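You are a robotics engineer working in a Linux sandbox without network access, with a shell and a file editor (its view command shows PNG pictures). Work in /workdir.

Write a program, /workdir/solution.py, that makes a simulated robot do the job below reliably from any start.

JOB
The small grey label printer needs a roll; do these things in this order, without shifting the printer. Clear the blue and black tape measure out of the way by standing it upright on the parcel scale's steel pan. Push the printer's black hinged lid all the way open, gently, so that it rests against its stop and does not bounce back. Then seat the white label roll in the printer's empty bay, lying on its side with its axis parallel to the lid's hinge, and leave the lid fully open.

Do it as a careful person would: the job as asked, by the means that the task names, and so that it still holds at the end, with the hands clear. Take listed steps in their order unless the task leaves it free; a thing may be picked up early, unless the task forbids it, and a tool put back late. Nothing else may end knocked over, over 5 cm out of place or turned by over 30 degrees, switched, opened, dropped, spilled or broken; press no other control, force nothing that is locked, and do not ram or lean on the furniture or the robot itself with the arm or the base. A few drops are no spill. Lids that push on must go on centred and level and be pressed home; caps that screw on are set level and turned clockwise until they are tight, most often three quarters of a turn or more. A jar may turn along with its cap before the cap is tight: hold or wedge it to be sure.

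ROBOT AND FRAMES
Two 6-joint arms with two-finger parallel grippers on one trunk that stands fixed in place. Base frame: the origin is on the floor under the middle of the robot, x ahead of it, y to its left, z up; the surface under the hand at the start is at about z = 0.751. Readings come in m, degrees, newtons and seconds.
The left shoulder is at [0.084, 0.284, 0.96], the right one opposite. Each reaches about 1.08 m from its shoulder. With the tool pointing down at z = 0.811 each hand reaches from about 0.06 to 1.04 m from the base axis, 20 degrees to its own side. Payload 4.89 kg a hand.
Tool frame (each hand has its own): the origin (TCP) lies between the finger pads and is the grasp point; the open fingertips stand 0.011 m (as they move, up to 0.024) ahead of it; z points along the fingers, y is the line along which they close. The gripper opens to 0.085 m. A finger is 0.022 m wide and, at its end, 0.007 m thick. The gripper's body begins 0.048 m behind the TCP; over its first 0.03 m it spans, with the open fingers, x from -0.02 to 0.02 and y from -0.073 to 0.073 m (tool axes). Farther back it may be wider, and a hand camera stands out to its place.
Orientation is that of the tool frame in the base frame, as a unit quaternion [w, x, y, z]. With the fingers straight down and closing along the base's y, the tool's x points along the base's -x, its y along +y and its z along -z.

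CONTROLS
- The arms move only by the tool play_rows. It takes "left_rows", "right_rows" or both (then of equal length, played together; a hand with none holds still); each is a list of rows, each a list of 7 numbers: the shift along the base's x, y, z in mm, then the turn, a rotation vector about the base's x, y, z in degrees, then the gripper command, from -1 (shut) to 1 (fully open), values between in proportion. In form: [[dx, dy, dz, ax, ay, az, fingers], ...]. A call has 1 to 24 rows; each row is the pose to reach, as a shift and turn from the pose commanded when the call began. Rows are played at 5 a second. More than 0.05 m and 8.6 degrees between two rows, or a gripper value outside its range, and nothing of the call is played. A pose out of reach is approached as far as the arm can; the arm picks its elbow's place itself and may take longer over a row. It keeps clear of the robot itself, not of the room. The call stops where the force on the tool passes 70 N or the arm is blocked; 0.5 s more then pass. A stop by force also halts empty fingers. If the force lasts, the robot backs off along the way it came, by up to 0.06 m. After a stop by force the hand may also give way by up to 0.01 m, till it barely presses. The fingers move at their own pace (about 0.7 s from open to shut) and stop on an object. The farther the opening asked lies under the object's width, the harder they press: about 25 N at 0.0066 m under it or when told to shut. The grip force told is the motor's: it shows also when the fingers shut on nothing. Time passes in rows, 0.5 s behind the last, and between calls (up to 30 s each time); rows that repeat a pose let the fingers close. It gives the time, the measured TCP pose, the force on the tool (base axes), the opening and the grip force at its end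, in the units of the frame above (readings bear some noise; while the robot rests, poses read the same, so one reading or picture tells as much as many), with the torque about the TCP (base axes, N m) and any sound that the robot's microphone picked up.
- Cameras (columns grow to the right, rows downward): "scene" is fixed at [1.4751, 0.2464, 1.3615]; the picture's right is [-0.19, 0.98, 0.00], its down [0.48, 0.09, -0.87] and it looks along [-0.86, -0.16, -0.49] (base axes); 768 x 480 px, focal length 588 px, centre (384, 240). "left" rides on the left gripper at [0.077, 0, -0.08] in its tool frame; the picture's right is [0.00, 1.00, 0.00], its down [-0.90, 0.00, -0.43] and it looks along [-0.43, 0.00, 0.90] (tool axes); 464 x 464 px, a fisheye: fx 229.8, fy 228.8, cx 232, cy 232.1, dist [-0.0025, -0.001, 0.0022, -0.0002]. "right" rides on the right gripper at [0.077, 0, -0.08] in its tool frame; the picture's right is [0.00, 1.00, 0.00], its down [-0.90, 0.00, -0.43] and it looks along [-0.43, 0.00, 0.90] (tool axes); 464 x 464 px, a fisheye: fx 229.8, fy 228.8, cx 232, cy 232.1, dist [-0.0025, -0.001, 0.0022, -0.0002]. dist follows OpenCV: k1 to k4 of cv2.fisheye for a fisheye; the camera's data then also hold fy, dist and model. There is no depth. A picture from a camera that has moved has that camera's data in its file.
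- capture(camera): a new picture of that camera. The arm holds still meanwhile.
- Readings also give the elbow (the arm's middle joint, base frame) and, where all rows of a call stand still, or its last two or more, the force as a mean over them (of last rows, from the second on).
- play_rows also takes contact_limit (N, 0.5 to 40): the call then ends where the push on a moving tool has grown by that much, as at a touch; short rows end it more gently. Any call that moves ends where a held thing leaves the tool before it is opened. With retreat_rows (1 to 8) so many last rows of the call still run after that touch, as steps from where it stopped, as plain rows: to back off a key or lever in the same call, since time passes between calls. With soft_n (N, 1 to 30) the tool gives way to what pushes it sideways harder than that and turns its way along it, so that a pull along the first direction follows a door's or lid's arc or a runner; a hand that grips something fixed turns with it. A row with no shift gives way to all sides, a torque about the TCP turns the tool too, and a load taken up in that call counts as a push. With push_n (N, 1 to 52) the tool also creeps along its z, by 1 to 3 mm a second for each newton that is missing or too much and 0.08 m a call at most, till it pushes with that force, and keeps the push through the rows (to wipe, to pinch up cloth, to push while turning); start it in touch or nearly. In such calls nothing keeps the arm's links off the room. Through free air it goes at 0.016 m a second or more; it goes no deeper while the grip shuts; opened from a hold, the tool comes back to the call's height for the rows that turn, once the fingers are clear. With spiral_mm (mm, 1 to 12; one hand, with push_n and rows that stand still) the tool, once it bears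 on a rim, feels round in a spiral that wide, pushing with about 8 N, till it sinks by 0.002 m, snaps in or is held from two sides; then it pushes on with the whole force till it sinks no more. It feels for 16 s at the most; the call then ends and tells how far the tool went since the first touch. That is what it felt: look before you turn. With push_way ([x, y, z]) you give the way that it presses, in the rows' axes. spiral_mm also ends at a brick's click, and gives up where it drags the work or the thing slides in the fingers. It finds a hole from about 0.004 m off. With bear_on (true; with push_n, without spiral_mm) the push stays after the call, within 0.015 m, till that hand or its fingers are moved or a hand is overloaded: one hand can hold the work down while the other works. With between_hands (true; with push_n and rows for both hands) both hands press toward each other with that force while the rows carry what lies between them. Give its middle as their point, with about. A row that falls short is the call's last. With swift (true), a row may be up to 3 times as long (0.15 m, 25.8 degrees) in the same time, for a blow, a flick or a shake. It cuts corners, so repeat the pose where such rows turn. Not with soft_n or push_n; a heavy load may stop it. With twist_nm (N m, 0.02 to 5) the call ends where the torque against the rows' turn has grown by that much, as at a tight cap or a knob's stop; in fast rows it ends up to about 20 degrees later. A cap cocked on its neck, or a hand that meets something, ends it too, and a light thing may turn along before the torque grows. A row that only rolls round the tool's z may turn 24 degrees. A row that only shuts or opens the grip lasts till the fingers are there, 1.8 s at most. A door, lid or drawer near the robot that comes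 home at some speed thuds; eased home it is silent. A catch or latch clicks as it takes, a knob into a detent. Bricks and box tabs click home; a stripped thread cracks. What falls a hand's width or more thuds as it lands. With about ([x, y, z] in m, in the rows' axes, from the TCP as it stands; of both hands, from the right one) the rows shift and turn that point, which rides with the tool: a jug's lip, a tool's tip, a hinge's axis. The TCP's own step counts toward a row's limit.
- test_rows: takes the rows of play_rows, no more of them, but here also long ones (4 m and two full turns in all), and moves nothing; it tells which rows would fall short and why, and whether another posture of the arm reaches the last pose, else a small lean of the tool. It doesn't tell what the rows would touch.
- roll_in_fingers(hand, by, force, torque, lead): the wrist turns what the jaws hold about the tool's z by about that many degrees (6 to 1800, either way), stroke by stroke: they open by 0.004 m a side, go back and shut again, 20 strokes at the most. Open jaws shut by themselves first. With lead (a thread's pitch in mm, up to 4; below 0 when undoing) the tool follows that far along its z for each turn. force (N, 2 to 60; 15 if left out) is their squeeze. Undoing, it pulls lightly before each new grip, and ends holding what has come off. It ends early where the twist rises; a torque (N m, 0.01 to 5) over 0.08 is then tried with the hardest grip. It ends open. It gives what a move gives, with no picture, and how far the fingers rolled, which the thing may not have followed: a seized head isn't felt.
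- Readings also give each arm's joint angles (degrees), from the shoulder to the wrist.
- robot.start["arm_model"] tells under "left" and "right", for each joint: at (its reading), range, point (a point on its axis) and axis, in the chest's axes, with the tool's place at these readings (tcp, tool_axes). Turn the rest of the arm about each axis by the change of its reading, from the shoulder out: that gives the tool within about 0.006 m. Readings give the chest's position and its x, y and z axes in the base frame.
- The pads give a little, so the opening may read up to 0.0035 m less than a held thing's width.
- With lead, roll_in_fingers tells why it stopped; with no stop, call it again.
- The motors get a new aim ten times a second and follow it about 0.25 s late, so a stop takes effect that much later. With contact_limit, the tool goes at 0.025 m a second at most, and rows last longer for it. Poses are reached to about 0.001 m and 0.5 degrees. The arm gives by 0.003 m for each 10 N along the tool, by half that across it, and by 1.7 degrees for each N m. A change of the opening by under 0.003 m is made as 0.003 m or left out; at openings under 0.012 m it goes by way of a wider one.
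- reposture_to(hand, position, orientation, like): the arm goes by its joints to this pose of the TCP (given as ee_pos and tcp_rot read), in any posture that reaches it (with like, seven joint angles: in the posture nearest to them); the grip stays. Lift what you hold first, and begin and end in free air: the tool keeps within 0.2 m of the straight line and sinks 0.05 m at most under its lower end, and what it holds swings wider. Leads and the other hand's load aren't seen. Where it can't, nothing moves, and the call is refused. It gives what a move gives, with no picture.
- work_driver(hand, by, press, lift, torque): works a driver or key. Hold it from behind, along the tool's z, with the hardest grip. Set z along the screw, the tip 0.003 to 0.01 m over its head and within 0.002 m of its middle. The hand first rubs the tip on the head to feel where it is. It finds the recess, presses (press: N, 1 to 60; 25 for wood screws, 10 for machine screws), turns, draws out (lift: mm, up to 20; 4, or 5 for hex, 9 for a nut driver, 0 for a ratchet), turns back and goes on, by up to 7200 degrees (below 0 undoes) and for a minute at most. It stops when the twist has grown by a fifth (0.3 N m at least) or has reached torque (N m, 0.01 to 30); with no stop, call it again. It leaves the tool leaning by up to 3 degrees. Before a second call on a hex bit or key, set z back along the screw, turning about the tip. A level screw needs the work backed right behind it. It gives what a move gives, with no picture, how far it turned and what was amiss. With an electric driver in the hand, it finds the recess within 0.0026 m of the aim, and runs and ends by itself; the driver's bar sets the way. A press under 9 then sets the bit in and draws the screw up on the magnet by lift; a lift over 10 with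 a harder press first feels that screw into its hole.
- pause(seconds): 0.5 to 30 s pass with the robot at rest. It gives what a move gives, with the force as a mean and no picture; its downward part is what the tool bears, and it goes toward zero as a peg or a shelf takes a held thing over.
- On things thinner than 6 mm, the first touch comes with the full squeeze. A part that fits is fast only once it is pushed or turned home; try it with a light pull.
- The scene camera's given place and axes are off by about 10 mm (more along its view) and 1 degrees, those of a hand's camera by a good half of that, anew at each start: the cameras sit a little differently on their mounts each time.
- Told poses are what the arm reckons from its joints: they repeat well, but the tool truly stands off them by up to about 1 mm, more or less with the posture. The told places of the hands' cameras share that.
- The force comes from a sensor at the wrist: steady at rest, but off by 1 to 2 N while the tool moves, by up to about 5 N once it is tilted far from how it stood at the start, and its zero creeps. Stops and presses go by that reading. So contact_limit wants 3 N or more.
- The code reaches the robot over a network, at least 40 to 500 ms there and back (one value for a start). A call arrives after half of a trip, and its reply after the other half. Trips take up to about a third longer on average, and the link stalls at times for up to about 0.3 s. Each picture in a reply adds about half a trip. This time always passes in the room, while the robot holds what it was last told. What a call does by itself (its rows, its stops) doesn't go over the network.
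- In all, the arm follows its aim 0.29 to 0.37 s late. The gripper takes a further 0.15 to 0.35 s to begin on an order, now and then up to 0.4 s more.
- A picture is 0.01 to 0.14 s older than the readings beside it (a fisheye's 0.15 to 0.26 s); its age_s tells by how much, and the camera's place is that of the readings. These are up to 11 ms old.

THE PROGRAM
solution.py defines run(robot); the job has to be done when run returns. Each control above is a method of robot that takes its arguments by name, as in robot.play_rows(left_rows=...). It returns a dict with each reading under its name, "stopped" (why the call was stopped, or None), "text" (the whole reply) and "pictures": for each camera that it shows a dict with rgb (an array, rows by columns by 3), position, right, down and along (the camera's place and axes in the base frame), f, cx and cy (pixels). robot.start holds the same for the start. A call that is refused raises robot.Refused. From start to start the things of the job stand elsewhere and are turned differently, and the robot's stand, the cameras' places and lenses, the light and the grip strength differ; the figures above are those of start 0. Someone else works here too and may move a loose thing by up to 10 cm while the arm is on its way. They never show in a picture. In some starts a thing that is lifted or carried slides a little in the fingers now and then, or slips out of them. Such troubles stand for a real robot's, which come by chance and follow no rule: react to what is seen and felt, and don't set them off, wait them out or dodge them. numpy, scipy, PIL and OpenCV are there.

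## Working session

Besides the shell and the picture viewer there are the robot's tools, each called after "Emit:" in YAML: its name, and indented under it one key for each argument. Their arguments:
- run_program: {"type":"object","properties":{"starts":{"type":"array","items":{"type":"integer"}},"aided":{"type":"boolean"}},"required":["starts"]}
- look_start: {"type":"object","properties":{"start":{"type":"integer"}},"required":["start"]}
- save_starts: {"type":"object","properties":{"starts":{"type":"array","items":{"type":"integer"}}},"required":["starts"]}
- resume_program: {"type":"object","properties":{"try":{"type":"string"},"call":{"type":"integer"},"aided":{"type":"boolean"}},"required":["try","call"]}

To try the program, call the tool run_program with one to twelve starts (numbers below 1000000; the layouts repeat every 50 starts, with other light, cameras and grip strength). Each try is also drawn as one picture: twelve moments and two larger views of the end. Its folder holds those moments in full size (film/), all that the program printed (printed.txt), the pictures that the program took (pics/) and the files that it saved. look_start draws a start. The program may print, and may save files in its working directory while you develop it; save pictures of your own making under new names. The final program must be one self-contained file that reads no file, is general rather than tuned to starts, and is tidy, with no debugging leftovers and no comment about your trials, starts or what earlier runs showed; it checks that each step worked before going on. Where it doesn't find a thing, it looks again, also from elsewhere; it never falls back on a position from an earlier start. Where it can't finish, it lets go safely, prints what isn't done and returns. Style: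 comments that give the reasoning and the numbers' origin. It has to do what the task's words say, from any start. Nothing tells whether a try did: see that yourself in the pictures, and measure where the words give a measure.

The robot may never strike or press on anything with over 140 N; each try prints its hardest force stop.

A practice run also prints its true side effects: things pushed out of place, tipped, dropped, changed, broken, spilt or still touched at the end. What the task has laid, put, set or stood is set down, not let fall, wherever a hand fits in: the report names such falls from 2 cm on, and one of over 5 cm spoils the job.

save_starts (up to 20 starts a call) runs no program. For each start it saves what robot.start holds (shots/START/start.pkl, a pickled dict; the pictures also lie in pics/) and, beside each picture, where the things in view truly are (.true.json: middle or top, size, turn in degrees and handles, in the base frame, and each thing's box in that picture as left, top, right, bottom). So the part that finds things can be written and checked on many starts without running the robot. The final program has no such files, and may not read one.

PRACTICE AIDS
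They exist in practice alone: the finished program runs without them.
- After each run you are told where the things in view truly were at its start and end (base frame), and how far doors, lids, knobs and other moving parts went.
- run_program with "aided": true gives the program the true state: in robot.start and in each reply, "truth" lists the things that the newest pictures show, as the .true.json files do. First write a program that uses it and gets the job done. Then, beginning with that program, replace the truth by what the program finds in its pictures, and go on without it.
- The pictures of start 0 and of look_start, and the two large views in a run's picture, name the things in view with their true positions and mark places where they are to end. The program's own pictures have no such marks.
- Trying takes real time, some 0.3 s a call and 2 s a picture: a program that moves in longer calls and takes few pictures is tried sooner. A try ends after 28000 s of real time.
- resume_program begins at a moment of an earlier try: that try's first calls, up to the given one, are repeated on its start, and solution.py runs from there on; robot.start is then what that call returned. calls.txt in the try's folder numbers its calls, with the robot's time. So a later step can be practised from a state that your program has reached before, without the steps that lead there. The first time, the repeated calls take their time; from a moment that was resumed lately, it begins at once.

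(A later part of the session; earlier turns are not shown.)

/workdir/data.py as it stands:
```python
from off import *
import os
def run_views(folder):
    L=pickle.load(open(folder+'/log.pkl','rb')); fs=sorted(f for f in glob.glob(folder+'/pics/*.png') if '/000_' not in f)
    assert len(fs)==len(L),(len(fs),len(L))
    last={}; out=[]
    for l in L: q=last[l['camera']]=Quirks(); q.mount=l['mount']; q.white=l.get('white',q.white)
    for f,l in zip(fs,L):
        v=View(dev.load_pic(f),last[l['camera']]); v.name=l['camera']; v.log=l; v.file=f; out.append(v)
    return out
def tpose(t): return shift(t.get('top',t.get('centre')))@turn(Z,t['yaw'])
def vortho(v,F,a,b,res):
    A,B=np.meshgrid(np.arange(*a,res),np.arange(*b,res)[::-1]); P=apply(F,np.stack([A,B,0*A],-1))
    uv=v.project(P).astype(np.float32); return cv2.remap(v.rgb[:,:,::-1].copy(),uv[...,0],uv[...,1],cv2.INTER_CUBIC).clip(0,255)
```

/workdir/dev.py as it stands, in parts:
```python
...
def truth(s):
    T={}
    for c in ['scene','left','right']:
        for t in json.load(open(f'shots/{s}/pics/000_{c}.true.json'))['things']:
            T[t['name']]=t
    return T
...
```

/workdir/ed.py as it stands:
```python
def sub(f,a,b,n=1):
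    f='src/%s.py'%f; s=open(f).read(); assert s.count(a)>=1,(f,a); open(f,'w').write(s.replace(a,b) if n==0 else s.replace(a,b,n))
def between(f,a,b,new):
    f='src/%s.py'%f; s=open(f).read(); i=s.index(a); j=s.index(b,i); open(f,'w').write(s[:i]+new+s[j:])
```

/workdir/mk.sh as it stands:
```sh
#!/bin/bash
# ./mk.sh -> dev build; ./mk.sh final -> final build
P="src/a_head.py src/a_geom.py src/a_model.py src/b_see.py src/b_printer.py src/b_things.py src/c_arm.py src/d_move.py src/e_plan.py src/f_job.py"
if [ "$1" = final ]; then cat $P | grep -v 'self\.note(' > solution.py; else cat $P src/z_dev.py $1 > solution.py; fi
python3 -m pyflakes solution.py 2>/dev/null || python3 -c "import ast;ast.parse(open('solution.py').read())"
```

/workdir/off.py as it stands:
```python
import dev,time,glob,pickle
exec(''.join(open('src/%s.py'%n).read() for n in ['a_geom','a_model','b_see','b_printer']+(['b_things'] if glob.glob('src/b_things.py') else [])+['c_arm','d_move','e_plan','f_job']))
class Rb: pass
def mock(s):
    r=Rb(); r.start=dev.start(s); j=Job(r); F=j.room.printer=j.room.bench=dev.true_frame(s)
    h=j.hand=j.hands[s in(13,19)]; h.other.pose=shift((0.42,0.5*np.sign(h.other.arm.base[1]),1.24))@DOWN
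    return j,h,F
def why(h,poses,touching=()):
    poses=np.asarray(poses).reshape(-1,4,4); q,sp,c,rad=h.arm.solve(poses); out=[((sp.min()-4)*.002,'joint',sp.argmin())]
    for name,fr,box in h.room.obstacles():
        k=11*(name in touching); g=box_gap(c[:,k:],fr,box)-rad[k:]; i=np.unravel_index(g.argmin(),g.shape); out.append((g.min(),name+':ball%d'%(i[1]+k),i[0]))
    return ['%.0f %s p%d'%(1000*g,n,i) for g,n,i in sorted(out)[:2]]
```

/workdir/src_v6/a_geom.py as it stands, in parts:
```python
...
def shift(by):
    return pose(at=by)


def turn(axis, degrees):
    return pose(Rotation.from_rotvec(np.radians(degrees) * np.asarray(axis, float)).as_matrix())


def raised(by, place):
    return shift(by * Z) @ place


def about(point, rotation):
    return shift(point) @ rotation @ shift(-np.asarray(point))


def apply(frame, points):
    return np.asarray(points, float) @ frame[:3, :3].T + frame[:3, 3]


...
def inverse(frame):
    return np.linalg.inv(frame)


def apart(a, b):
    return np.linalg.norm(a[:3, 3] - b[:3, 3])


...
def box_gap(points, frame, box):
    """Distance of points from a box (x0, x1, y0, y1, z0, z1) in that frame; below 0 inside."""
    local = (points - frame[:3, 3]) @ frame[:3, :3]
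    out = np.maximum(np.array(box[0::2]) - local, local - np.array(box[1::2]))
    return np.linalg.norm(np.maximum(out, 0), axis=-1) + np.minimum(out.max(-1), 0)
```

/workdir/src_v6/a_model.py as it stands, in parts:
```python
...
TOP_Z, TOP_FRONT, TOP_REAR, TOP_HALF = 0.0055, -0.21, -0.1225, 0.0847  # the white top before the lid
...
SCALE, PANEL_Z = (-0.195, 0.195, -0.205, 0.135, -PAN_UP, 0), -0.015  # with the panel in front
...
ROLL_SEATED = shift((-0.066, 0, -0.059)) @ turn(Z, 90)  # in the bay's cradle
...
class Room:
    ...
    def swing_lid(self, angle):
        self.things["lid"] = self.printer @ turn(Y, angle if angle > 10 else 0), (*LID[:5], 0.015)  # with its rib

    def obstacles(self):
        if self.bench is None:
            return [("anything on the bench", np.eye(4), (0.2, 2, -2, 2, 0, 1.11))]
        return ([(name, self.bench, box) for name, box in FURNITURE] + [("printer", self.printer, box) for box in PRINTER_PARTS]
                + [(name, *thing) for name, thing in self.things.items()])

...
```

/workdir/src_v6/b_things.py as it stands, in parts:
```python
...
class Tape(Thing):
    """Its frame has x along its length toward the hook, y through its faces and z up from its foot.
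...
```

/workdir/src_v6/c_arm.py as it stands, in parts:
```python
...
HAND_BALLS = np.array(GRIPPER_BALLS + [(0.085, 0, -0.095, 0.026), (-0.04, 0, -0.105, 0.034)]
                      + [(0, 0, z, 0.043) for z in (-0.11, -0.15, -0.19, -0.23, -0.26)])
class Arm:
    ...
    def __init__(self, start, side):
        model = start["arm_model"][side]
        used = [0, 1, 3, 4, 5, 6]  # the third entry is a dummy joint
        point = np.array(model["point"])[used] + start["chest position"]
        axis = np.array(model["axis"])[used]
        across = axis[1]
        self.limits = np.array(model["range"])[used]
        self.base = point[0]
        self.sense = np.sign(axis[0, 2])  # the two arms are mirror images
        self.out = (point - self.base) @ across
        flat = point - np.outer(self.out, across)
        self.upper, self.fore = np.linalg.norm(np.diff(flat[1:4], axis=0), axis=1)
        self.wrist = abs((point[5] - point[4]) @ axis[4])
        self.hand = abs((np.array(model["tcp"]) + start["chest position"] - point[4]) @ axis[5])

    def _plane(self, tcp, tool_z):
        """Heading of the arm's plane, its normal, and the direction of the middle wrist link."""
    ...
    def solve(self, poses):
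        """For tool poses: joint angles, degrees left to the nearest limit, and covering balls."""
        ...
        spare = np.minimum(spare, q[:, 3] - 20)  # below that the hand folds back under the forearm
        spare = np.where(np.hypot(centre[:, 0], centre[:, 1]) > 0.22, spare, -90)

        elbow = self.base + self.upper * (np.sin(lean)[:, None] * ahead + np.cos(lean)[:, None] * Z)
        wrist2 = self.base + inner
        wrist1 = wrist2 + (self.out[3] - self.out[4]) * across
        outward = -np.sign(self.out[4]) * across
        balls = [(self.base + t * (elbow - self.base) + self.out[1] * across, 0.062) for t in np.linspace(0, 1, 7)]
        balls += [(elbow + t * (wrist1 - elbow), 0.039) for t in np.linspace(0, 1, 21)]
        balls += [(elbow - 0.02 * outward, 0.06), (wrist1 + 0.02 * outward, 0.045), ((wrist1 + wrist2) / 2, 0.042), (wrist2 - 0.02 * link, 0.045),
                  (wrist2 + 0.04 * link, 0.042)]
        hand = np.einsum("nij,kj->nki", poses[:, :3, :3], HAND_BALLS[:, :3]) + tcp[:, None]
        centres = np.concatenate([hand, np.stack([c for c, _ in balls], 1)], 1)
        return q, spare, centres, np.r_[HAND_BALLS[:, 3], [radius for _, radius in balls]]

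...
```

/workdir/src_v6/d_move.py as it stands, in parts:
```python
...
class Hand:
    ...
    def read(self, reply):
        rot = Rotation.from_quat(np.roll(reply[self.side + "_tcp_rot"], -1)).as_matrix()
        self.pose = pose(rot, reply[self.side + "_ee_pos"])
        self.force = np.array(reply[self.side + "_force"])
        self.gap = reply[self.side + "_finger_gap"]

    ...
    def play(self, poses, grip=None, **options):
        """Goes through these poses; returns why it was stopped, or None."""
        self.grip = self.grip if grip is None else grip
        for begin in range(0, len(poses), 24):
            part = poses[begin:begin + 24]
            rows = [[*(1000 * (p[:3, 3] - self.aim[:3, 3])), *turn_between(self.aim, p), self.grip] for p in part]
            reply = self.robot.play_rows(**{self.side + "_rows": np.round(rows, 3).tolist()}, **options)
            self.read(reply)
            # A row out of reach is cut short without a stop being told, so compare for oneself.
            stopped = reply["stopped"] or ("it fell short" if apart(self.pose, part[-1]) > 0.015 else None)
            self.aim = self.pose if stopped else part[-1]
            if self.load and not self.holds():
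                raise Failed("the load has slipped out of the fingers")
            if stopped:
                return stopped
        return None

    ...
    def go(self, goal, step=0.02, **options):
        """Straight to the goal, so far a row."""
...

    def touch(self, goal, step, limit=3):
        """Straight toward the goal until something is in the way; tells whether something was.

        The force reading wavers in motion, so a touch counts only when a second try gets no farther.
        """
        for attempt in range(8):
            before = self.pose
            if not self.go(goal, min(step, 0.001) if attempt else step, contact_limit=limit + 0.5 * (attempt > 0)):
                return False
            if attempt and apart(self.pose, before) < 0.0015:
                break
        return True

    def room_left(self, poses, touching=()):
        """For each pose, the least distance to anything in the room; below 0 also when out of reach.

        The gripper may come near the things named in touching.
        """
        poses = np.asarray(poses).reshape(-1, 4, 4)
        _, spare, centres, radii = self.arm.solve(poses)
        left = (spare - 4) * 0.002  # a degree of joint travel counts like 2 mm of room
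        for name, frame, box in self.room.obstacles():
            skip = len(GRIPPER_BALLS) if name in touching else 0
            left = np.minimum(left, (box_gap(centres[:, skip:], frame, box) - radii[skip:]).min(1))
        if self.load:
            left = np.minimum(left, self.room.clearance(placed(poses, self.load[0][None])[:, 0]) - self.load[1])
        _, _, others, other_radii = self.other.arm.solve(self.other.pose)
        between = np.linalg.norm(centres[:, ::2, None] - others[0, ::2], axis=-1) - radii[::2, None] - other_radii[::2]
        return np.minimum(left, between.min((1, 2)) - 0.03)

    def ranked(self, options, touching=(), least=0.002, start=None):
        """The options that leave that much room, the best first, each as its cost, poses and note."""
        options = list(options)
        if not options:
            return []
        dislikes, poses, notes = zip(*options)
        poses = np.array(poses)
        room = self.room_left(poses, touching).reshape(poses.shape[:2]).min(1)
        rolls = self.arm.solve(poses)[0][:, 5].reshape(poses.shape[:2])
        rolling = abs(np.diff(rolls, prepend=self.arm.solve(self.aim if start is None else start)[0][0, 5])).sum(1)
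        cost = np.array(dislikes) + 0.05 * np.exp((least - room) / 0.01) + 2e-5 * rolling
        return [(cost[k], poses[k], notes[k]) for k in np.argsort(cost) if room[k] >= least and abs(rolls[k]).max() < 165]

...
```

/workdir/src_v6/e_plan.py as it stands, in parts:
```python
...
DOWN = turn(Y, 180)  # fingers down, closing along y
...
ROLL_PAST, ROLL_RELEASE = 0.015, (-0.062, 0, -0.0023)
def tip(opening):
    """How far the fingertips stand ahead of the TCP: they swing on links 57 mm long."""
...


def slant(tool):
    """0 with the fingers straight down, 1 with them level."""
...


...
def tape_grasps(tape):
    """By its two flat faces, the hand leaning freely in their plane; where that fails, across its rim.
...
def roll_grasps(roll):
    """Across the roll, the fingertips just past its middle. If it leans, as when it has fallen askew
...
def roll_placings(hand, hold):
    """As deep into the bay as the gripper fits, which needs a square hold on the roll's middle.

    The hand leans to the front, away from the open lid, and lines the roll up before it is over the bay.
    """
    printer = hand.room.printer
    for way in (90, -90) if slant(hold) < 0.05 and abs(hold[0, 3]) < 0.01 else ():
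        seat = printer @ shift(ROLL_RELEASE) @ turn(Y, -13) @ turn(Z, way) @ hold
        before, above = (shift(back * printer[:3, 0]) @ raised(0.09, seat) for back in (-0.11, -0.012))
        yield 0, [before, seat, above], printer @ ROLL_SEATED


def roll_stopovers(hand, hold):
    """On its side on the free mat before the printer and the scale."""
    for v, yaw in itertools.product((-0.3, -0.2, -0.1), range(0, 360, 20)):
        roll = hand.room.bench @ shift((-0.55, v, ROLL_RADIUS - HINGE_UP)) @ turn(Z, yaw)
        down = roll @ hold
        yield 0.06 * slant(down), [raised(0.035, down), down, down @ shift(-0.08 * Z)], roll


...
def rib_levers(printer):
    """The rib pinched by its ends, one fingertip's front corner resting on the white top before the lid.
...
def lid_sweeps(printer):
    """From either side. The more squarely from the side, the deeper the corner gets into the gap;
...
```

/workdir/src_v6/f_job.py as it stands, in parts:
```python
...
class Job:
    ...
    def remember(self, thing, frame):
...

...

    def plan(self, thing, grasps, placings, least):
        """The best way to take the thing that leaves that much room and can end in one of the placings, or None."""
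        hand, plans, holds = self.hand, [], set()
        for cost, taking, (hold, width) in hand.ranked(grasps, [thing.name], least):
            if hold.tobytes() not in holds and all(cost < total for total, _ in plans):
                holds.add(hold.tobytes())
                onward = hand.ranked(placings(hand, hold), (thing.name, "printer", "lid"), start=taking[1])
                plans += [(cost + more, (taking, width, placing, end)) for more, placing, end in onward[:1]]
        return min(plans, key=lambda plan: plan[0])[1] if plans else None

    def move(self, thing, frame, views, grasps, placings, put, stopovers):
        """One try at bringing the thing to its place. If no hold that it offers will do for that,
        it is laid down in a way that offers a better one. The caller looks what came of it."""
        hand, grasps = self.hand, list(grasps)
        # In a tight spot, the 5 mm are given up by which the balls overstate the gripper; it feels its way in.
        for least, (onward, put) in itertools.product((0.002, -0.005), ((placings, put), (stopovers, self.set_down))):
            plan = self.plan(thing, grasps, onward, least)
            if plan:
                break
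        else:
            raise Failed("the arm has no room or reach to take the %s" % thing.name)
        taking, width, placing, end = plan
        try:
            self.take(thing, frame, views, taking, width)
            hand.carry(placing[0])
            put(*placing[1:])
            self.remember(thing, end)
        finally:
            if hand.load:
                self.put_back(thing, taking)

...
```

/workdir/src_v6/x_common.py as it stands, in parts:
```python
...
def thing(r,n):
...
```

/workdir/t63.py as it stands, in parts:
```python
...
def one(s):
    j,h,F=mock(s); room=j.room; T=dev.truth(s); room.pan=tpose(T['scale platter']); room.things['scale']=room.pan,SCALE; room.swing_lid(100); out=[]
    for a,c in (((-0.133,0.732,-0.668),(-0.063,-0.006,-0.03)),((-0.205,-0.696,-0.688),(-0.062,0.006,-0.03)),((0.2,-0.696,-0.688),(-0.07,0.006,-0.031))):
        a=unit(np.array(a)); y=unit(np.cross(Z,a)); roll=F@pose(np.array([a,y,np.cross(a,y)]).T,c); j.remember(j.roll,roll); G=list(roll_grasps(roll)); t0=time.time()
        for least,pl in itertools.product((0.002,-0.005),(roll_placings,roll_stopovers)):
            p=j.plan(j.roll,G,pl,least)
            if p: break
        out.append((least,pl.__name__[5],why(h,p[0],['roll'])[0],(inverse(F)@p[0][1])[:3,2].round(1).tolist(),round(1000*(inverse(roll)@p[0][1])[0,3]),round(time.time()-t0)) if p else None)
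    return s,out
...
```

```bash
cd /workdir && cat > e_tmp.py <<'EOF'
from ed import *
sub('c_arm','''        balls += [(elbow + t * (wrist1 - elbow), 0.039) for t in np.linspace(0, 1, 21)]
        balls += [(elbow - 0.02 * outward, 0.06), (wrist1 + 0.02 * outward, 0.045), ((wrist1 + wrist2) / 2, 0.042), (wrist2 - 0.02 * link, 0.045),
                  (wrist2 + 0.04 * link, 0.042)]
''','''        forearm = np.linspace(0, 1, 21)  # a tube with a thick collar at the elbow
        balls += zip(elbow + forearm[:, None, None] * (wrist1 - elbow), np.interp(forearm, (0.15, 0.2, 0.6, 0.7), (0.061, 0.039, 0.039, 0.044)))
        balls += [(wrist1 + 0.02 * outward, 0.045), ((wrist1 + wrist2) / 2, 0.042), (wrist2 - 0.02 * link, 0.045), (wrist2 + 0.04 * link, 0.042)]
''')
sub('c_arm','[radius for _, radius in balls]]','[radius + self.padding for _, radius in balls]]')
sub('c_arm','''- point[4]) @ axis[5])
''','''- point[4]) @ axis[5])
        self.padding = 0.0  # added to the links' thickness
''')
sub('d_move','''            self.aim = self.pose if stopped else part[-1]
''','''            self.aim = self.pose if stopped else part[-1]
            if "blocked" in (stopped or ""):  # a link has met something, so the next plan has to leave more room
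                self.arm.padding += 0.004
''')
between('d_move','        for attempt in range(8):','    def room_left','''        for attempt in range(8):
            before = self.pose
            stopped = self.go(goal, min(step, 0.001) if attempt else step, contact_limit=limit + 0.5 * (attempt > 0))
            if not stopped or "blocked" in stopped or (attempt and apart(self.pose, before) < 0.0015):
                break
        return bool(stopped)

''')
sub('d_move','def room_left(self, poses, touching=()):','def room_left(self, poses, touching=(), slack=0):')
sub('d_move','''        The gripper may come near the things named in touching.
''','''        The gripper may come near the things named in touching; the hand is taken to be thinner by slack.
''')
sub('d_move','''        left = (spare - 4)''','''        radii[:len(HAND_BALLS)] -= slack
        left = (spare - 4)''')
sub('d_move','least=0.002, start=None):','least=0.002, start=None, slack=0):')
sub('d_move','self.room_left(poses, touching).reshape','self.room_left(poses, touching, slack).reshape')
sub('f_job','''    def plan(self, thing, grasps, placings, least):
        """The best way to take the thing that leaves that much room and can end in one of the placings, or None."""''','''    def plan(self, thing, grasps, placings, slack):
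        """The best way to take the thing that can end in one of the placings, or None."""''')
sub('f_job','hand.ranked(grasps, [thing.name], least)','hand.ranked(grasps, [thing.name], slack=slack)')
between('f_job','        # In a tight spot, the 5 mm','            if plan:','''        # In a tight spot the hand, which feels its way in, gives up its margin and the 5 mm by which the balls overstate it.
        for slack, (onward, put) in itertools.product((0, 0.007), ((placings, put), (stopovers, self.set_down))):
            plan = self.plan(thing, grasps, onward, slack)
''')
EOF
python3 e_tmp.py && ./mk.sh && sed -i 's/,0\.002)/,0)/g; s/,-0\.005)/,0.007)/g' t52.py t56.py t63.py; cat t46.py t63.py
```

```text
from off import *
for s in range(40):
    j,h,F=mock(s); T=dev.truth(s); room=j.room; room.swing_lid(0)
    L=h.ranked(lid_sweeps(F),('printer','lid')); c,p,hook=L[0]
    way=[hook(a,0.004) for a in np.arange(1.3,100,2)]
    q,sp,cen,rad=h.arm.solve(way)
    g=np.min([box_gap(cen[:,4:11],F,b)-rad[4:11] for b in PRINTER_PARTS],(0,2))
    print(s,hook.args[1:],'room %.0f'%(1000*h.room_left(way,('printer','lid')).min()),(g[:10]*1000).round())
from data import *
from multiprocessing import Pool
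def one(s):
    j,h,F=mock(s); room=j.room; T=dev.truth(s); room.pan=tpose(T['scale platter']); room.things['scale']=room.pan,SCALE; room.swing_lid(100); out=[]
    for a,c in (((-0.133,0.732,-0.668),(-0.063,-0.006,-0.03)),((-0.205,-0.696,-0.688),(-0.062,0.006,-0.03)),((0.2,-0.696,-0.688),(-0.07,0.006,-0.031))):
        a=unit(np.array(a)); y=unit(np.cross(Z,a)); roll=F@pose(np.array([a,y,np.cross(a,y)]).T,c); j.remember(j.roll,roll); G=list(roll_grasps(roll)); t0=time.time()
        for least,pl in itertools.product((0.002,0.007),(roll_placings,roll_stopovers)):
            p=j.plan(j.roll,G,pl,least)
            if p: break
        out.append((least,pl.__name__[5],why(h,p[0],['roll'])[0],(inverse(F)@p[0][1])[:3,2].round(1).tolist(),round(1000*(inverse(roll)@p[0][1])[0,3]),round(time.time()-t0)) if p else None)
    return s,out
if __name__=='__main__':
  with Pool(2) as p:
    for l in p.imap(one,[20,4,5,7,13,19,1,2]): print(*l,flush=True)
```

```bash
cd /workdir && cat > t72.py <<'EOF'
from data import *
from multiprocessing import Pool
def armgap(h,poses):
    q,sp,c,rad=h.arm.solve(poses); k=len(HAND_BALLS)
    return round(1000*min((box_gap(c[:,k:],f,b)-rad[k:]).min() for n,f,b in h.room.obstacles()))
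def one(s):
    j,h,F=mock(s); T=dev.truth(s); room=j.room; out=[s]
    h.pose=h.aim=shift((0.5,0.2*np.sign(h.arm.base[1]),1.15))@DOWN
    room.pan=tpose(T['scale platter']); room.things['scale']=room.pan,SCALE
    tape=tpose(T['tape measure']); j.remember(j.tape,tape)
    p=j.plan(j.tape,list(tape_grasps(tape)),tape_placings,0)
    out+=['tape',armgap(h,p[0]) if p else None]; del room.things[Tape.name]
    room.swing_lid(0)
    L=h.ranked(rib_levers(F),('printer','lid'),least=0); out+=['rib',len(L),armgap(h,L[0][1]) if L else None]
    L=h.ranked(lid_sweeps(F),('printer','lid'))
    if L:
        hook=L[0][2]; out+=['sweep',len(L),armgap(h,L[0][1]),armgap(h,[hook(a,0.004 if a<60 else 0.012) for a in np.arange(1.3,103,2)])]
    else: out+=['NO SWEEP']
    room.swing_lid(100)
    hold=DOWN@shift((ROLL_PAST-tip(0.08))*Z)
    L=sum([h.ranked(roll_placings(h,turn(Y,l)@hold),('printer','lid')) for l in (0,)],[]); L2=sum([h.ranked(roll_placings(h,turn(Y,l)@hold),('printer','lid')) for l in (-18,-12,-6,6,12,18)],[])
    out+=['seat',len(L),len(L2),armgap(h,L[0][1]) if L else None]
    return out
if __name__=='__main__':
  with Pool(2) as p:
    for l in p.imap(one,range(40)): print(*l,flush=True)
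EOF
python3 t72.py
```

```text
0 tape 32 rib 16 13 sweep 108 58 59 seat 2 6 3
1 tape 35 rib 17 26 sweep 108 71 72 seat 2 6 16
2 tape 25 rib 19 14 sweep 96 53 54 seat 0 6 None
3 tape 27 rib 16 15 sweep 108 61 62 seat 2 6 5
4 tape 20 rib 2 3 sweep 48 29 29 seat 0 0 None
5 tape 32 rib 14 12 sweep 54 64 65 seat 0 6 None
6 tape 28 rib 17 20 sweep 108 66 66 seat 2 6 9
7 tape 24 rib 14 6 sweep 96 36 37 seat 0 4 None
8 tape 24 rib 18 10 sweep 96 44 45 seat 0 6 None
9 tape 29 rib 17 27 sweep 108 74 75 seat 2 8 17
10 tape 27 rib 12 10 sweep 72 53 55 seat 0 6 None
11 tape 28 rib 16 9 sweep 96 45 45 seat 0 6 None
12 tape 54 rib 17 27 sweep 108 81 82 seat 2 8 20
13 tape 166 rib 30 48 sweep 68 72 71 seat 2 12 63
14 tape 24 rib 14 7 sweep 96 33 34 seat 0 2 None
15 tape 26 rib 18 10 sweep 96 45 46 seat 0 6 None
16 tape 33 rib 17 12 sweep 96 51 52 seat 0 6 None
17 tape 30 rib 20 14 sweep 96 50 51 seat 0 6 None
18 tape 28 rib 10 12 sweep 72 48 49 seat 0 6 None
19 tape 167 rib 24 44 sweep 70 67 66 seat 2 10 57
20 tape 25 rib 12 11 sweep 96 42 43 seat 0 4 None
21 tape 30 rib 17 31 sweep 108 77 78 seat 2 8 22
22 tape 32 rib 17 29 sweep 108 75 76 seat 2 8 20
23 tape 30 rib 19 15 sweep 81 58 58 seat 0 6 None
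24 tape 27 rib 12 8 sweep 96 37 37 seat 0 4 None
25 tape 23 rib 17 16 sweep 81 60 60 seat 0 6 None
26 tape 34 rib 17 28 sweep 108 79 80 seat 2 8 20
27 tape 24 rib 8 5 sweep 96 34 35 seat 0 2 None
28 tape 29 rib 19 11 sweep 96 48 48 seat 0 6 None
29 tape 34 rib 16 17 sweep 54 81 81 seat 2 6 9
30 tape 25 rib 16 14 sweep 81 57 58 seat 0 6 None
31 tape 25 rib 10 7 sweep 96 35 35 seat 0 2 None
32 tape 34 rib 17 23 sweep 81 77 78 seat 2 6 15
33 tape 26 rib 17 23 sweep 108 72 73 seat 2 6 14
34 tape 22 rib 8 12 sweep 48 42 43 seat 0 4 None
35 tape 38 rib 16 20 sweep 54 86 86 seat 2 6 12
36 tape 35 rib 17 18 sweep 108 63 64 seat 2 6 8
37 tape 26 rib 14 9 sweep 72 50 51 seat 0 6 None
38 tape 31 rib 17 18 sweep 108 65 66 seat 2 6 8
39 tape 43 rib 17 34 sweep 108 88 89 seat 2 8 28
```

```bash
cd /workdir && cat > e_tmp.py <<'EOF'
from ed import *
sub('c_arm','(0.061, 0.039, 0.039, 0.044)','(0.06, 0.039, 0.039, 0.044)')
between('e_plan','    """As deep into the bay as the gripper fits','def roll_stopovers','''    """As deep into the bay as the gripper fits, which needs a fairly square hold on the roll's middle.

    The hand leans to the front, away from the open lid, and lines the roll up before it is over the bay.
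    """
    printer = hand.room.printer
    short = 0.08 * max(slant(hold) - 0.05, 0)  # leaning sideways by over 18 degrees, the gripper meets the rim earlier
    for way in (90, -90) if short < 0.007 and abs(hold[0, 3]) < 0.01 else ():
        seat = raised(short, printer) @ shift(ROLL_RELEASE) @ turn(Y, -13) @ turn(Z, way) @ hold
        before, above = (shift(back * printer[:3, 0]) @ raised(0.09, seat) for back in (-0.11, -0.012))
        yield 3 * short, [before, seat, above], printer @ ROLL_SEATED


''')
EOF
python3 e_tmp.py && ./mk.sh && python3 - <<'EOF'
s=open('t72.py').read()
i=s.index("    hold=DOWN"); k=s.index("    return out")
s=s[:i]+'''    t=T.get('label roll')
    if t:
        roll=shift(t['centre'])@turn(Z,t['yaw']); j.remember(j.roll,roll)
        p=j.plan(j.roll,list(roll_grasps(roll)),roll_placings,0)
        out=[s,'rib',out[5],'roll']+([armgap(h,p[0]),armgap(h,p[2]),'lean',round(np.degrees(np.arcsin(p[2][1][:3,2]@F[:3,1]))),why(h,p[2],('roll','printer','lid'))[0]] if p else [None])
'''+s[k:]
open('t72.py','w').write(s)
EOF
python3 t72.py
```

```text
0 rib 13 roll 148 25 lean 12 25 lamp switch:ball28 p1
1 rib 26 roll 136 30 lean 6 30 lamp switch:ball31 p1
2 rib 14 roll 149 20 lean 12 20 lamp switch:ball28 p1
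3 rib 15 roll 149 28 lean 12 28 lamp switch:ball28 p1
4 rib 3 roll None
5 rib 12 roll 160 24 lean 12 24 lamp switch:ball31 p1
6 rib 20 roll 163 23 lean 6 23 lamp switch:ball31 p1
7 rib 6 roll 148 6 lean 12 6 lamp switch:ball28 p1
8 rib 10 roll 123 14 lean 12 14 lamp switch:ball28 p1
9 rib 27 roll 127 32 lean 6 32 lamp switch:ball31 p1
10 rib 10 roll 151 21 lean 12 21 lamp switch:ball31 p1
11 rib 9 roll 142 12 lean 12 12 lamp switch:ball28 p1
12 rib 27 roll 160 34 lean 6 34 lamp switch:ball32 p1
13 rib 48 roll 41 63 lean 0 55 lid:ball13 p1
14 rib 7 roll 144 5 lean 18 5 lamp switch:ball28 p1
15 rib 10 roll 149 13 lean 12 13 lamp switch:ball28 p1
16 rib 12 roll 152 18 lean 12 18 lamp switch:ball28 p1
17 rib 14 roll 154 14 lean 6 14 lamp switch:ball31 p1
18 rib 12 roll 148 17 lean 12 17 lamp switch:ball31 p1
19 rib 44 roll 30 55 lean -18 42 printer:ball11 p1
20 rib 11 roll 144 14 lean 18 14 lamp switch:ball28 p1
21 rib 31 roll 153 37 lean 6 37 lamp switch:ball32 p1
22 rib 29 roll 155 34 lean 6 34 lamp switch:ball31 p1
23 rib 15 roll 130 26 lean 12 26 lamp switch:ball28 p1
24 rib 8 roll 144 7 lean 18 7 lamp switch:ball28 p1
25 rib 16 roll 149 28 lean 12 28 lamp switch:ball31 p1
26 rib 28 roll 152 35 lean 6 35 lamp switch:ball32 p1
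27 rib 5 roll 104 6 lean 18 6 lamp switch:ball28 p1
28 rib 11 roll 164 17 lean 12 17 lamp switch:ball28 p1
29 rib 17 roll 60 24 lean 6 24 lamp switch:ball32 p1
30 rib 14 roll 148 26 lean 12 26 lamp switch:ball31 p1
31 rib 7 roll 145 6 lean 18 6 lamp switch:ball28 p1
32 rib 23 roll 162 29 lean 6 29 lamp switch:ball32 p1
33 rib 23 roll 141 28 lean 6 28 lamp switch:ball32 p1
34 rib 12 roll 91 18 lean 18 18 lamp switch:ball28 p1
35 rib 20 roll 160 27 lean 6 27 lamp switch:ball32 p1
36 rib 18 roll 161 21 lean 6 21 lamp switch:ball31 p1
37 rib 9 roll 148 19 lean 12 19 lamp switch:ball28 p1
38 rib 18 roll 128 23 lean 6 23 lamp switch:ball31 p1
39 rib 34 roll 158 28 lean 0 28 lamp switch:ball32 p1
```

```bash
cd /workdir && cat > t73.py <<'EOF'
from data import *
from t72 import armgap
for s in (4,14,27,7):
    j,h,F=mock(s); room=j.room; room.swing_lid(100); print(s,apply(inverse(F),h.arm.base).round(3))
    for tilt in (5,9,13,17,21,25,30):
        row=[]
        for lean in range(-12,37,6):
            hold=turn(Y,lean)@DOWN@shift((ROLL_PAST-tip(0.08))*Z)
            seat=F@shift(ROLL_RELEASE)@turn(Y,-tilt)@turn(Z,-90)@hold
            row.append((round(np.degrees(np.arcsin(seat[:3,2]@F[:3,1]))),armgap(h,[seat,raised(0.03,seat),raised(0.06,seat),raised(0.09,seat)])))
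        print('  ',tilt,row)
EOF
python3 t73.py
```

```text
4 [-0.921  0.315  0.086]
   5 [(-12, -56), (-6, -49), (0, -39), (6, -25), (12, -18), (18, -11), (24, -1), (30, 8), (36, 18)]
   9 [(-12, -52), (-6, -49), (0, -37), (6, -22), (12, -15), (18, -7), (24, 2), (30, 12), (36, 22)]
   13 [(-12, -57), (-6, -46), (0, -35), (6, -21), (12, -7), (18, -3), (24, 6), (30, 16), (36, 25)]
   17 [(-12, -55), (-6, -46), (0, -33), (6, -19), (12, -5), (18, 8), (24, 11), (30, 19), (36, 30)]
   21 [(-12, -57), (-6, -43), (0, -30), (6, -16), (12, -2), (18, 11), (24, 18), (30, 21), (36, 32)]
   25 [(-12, -54), (-6, -42), (0, -28), (6, -13), (12, 0), (18, 14), (24, 23), (30, 26), (36, 30)]
   30 [(-12, -54), (-6, -40), (0, -25), (6, -11), (12, 4), (18, 17), (24, 29), (30, 31), (36, 35)]
14 [-0.838  0.258  0.092]
   5 [(-12, -36), (-6, -28), (0, -16), (6, -15), (12, -12), (18, -5), (24, 5), (30, 15), (36, 24)]
   9 [(-12, -37), (-6, -28), (0, -15), (6, -5), (12, -4), (18, 0), (24, 7), (30, 18), (36, 26)]
   13 [(-12, -41), (-6, -27), (0, -14), (6, -2), (12, 3), (18, 5), (24, 11), (30, 20), (36, 29)]
   17 [(-12, -41), (-6, -27), (0, -14), (6, -1), (12, 9), (18, 11), (24, 15), (30, 22), (36, 31)]
   21 [(-12, -41), (-6, -28), (0, -13), (6, 0), (12, 13), (18, 15), (24, 19), (30, 25), (36, 33)]
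   25 [(-12, -40), (-6, -27), (0, -13), (6, 2), (12, 14), (18, 19), (24, 22), (30, 27), (36, 35)]
   30 [(-12, -40), (-6, -25), (0, -11), (6, 4), (12, 17), (18, 21), (24, 25), (30, 30), (36, 38)]
27 [-0.857  0.263  0.083]
   5 [(-12, -45), (-6, -33), (0, -22), (6, -17), (12, -12), (18, -4), (24, 5), (30, 16), (36, 25)]
   9 [(-12, -45), (-6, -33), (0, -19), (6, -8), (12, -6), (18, 0), (24, 8), (30, 18), (36, 27)]
   13 [(-12, -45), (-6, -30), (0, -18), (6, -5), (12, 2), (18, 6), (24, 12), (30, 21), (36, 30)]
   17 [(-12, -43), (-6, -30), (0, -16), (6, -3), (12, 8), (18, 11), (24, 16), (30, 24), (36, 32)]
   21 [(-12, -42), (-6, -28), (0, -15), (6, -1), (12, 12), (18, 16), (24, 20), (30, 27), (36, 34)]
   25 [(-12, -42), (-6, -28), (0, -13), (6, 1), (12, 14), (18, 20), (24, 24), (30, 30), (36, 37)]
   30 [(-12, -40), (-6, -26), (0, -11), (6, 3), (12, 17), (18, 24), (24, 28), (30, 33), (36, 40)]
7 [-0.834  0.252  0.093]
   5 [(-12, -33), (-6, -25), (0, -12), (6, -11), (12, -8), (18, -2), (24, 8), (30, 17), (36, 27)]
   9 [(-12, -37), (-6, -24), (0, -11), (6, -2), (12, -1), (18, 3), (24, 10), (30, 20), (36, 29)]
   13 [(-12, -39), (-6, -24), (0, -11), (6, 1), (12, 6), (18, 9), (24, 14), (30, 22), (36, 31)]
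   17 [(-12, -39), (-6, -24), (0, -11), (6, 2), (12, 12), (18, 14), (24, 18), (30, 24), (36, 33)]
   21 [(-12, -38), (-6, -25), (0, -11), (6, 3), (12, 15), (18, 18), (24, 21), (30, 27), (36, 35)]
   25 [(-12, -38), (-6, -24), (0, -10), (6, 4), (12, 17), (18, 21), (24, 24), (30, 30), (36, 37)]
   30 [(-12, -37), (-6, -23), (0, -9), (6, 6), (12, 19), (18, 23), (24, 27), (30, 32), (36, 40)]
```

```bash
cd /workdir && cat > t73.py <<'EOF'
from data import *
from t72 import armgap
for s in (4,14,27):
    j,h,F=mock(s); room=j.room; room.swing_lid(100); T=dev.truth(s); room.pan=tpose(T['scale platter']); room.things['scale']=room.pan,SCALE
    for lean in (-30,-24,-18,18,24,30):
        hold=turn(Y,lean)@DOWN@shift((ROLL_PAST-tip(0.08))*Z)
        for d,p,_ in roll_placings(h,hold):
            if p[1][:3,2]@F[:3,1]>0: print(s,lean,why(h,p,('printer','lid')),h.arm.solve(p)[0][:,5].round())
EOF
python3 t73.py
```

```text
4 -30 ['-12 joint p1', '17 lamp switch:ball28 p2'] [116. 113. 113.]
4 -24 ['-1 joint p2', '7 lamp switch:ball28 p2'] [113. 110. 111.]
4 -18 ['1 lamp switch:ball28 p1', '28 joint p2'] [110. 108. 108.]
4 18 ['1 lamp switch:ball28 p1', '28 joint p2'] [-70. -72. -72.]
4 24 ['-1 joint p2', '7 lamp switch:ball28 p2'] [-67. -70. -69.]
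4 30 ['-12 joint p1', '17 lamp switch:ball28 p2'] [-64. -67. -67.]
14 -30 ['20 lamp switch:ball28 p1', '32 printer:ball11 p1'] [114. 111. 111.]
14 -24 ['11 lamp switch:ball28 p1', '36 printer:ball11 p1'] [111. 108. 108.]
14 -18 ['5 lamp switch:ball28 p1', '39 lamp post:ball28 p1'] [108. 106. 106.]
14 18 ['5 lamp switch:ball28 p1', '39 lamp post:ball28 p1'] [-72. -74. -74.]
14 24 ['11 lamp switch:ball28 p1', '45 lamp post:ball28 p1'] [-69. -72. -72.]
14 30 ['20 lamp switch:ball28 p1', '43 printer:ball12 p1'] [-66. -69. -69.]
27 -30 ['21 lamp switch:ball28 p1', '32 printer:ball11 p1'] [114. 111. 111.]
27 -24 ['12 lamp switch:ball28 p1', '36 printer:ball11 p1'] [111. 108. 108.]
27 -18 ['6 lamp switch:ball28 p1', '42 printer:ball11 p1'] [108. 106. 106.]
27 18 ['6 lamp switch:ball28 p1', '44 lamp post:ball28 p1'] [-72. -74. -74.]
27 24 ['12 lamp switch:ball28 p1', '47 printer:ball12 p1'] [-69. -72. -72.]
27 30 ['21 lamp switch:ball28 p1', '43 printer:ball12 p1'] [-66. -69. -69.]
```

```bash
cd /workdir && cat > e_tmp.py <<'EOF'
from ed import *
between('e_plan','    """As deep into the bay as the gripper fits','def roll_stopovers','''    """As deep into the bay as the gripper fits, which needs a square hold on the roll's middle.

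    The hand leans to the front, away from the open lid, and lines the roll up before it is over the bay.
    Where the elbow needs more room, it leans farther, turning about the bay's front edge.
    """
    printer = hand.room.printer
    for way, more in itertools.product((90, -90), (0, 4, 8)) if slant(hold) < 0.05 and abs(hold[0, 3]) < 0.01 else ():
        seat = printer @ about((TOP_REAR, 0, TOP_Z), turn(Y, -more)) @ shift(ROLL_RELEASE) @ turn(Y, -13) @ turn(Z, way) @ hold
        before, above = (shift(back * printer[:3, 0]) @ raised(0.09, seat) for back in (-0.11, -0.012))
        yield 0.003 * more, [before, seat, above], printer @ ROLL_SEATED


''')
EOF
python3 e_tmp.py && ./mk.sh && sed -i "s/,why(h,p\[2\]/,'tilt',round(np.degrees(np.arctan2(p[2][1][:3,2]@F[:3,0],-p[2][1][2,2]))),why(h,p[2]/" t72.py && python3 t72.py | awk '$6<20'
```

```text
4 rib 3 roll 144 8 lean 18 tilt 17 8 lamp switch:ball31 p1
7 rib 6 roll 148 13 lean 12 tilt 17 13 lamp switch:ball28 p1
8 rib 10 roll 123 14 lean 12 tilt 13 14 lamp switch:ball28 p1
11 rib 9 roll 142 12 lean 12 tilt 13 12 lamp switch:ball28 p1
14 rib 7 roll 148 10 lean 12 tilt 17 10 lamp switch:ball28 p1
15 rib 10 roll 149 13 lean 12 tilt 13 13 lamp switch:ball28 p1
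16 rib 12 roll 152 18 lean 12 tilt 13 18 lamp switch:ball28 p1
17 rib 14 roll 154 14 lean 6 tilt 13 14 lamp switch:ball31 p1
18 rib 12 roll 148 17 lean 12 tilt 13 17 lamp switch:ball31 p1
20 rib 11 roll 144 14 lean 18 tilt 13 14 lamp switch:ball28 p1
24 rib 8 roll 138 11 lean 12 tilt 17 11 lamp switch:ball28 p1
27 rib 5 roll 84 9 lean 12 tilt 17 9 lamp switch:ball28 p1
28 rib 11 roll 164 17 lean 12 tilt 13 17 lamp switch:ball28 p1
31 rib 7 roll 148 10 lean 12 tilt 17 10 lamp switch:ball28 p1
34 rib 12 roll 91 18 lean 18 tilt 13 18 lamp switch:ball28 p1
37 rib 9 roll 148 19 lean 12 tilt 13 19 lamp switch:ball28 p1
```

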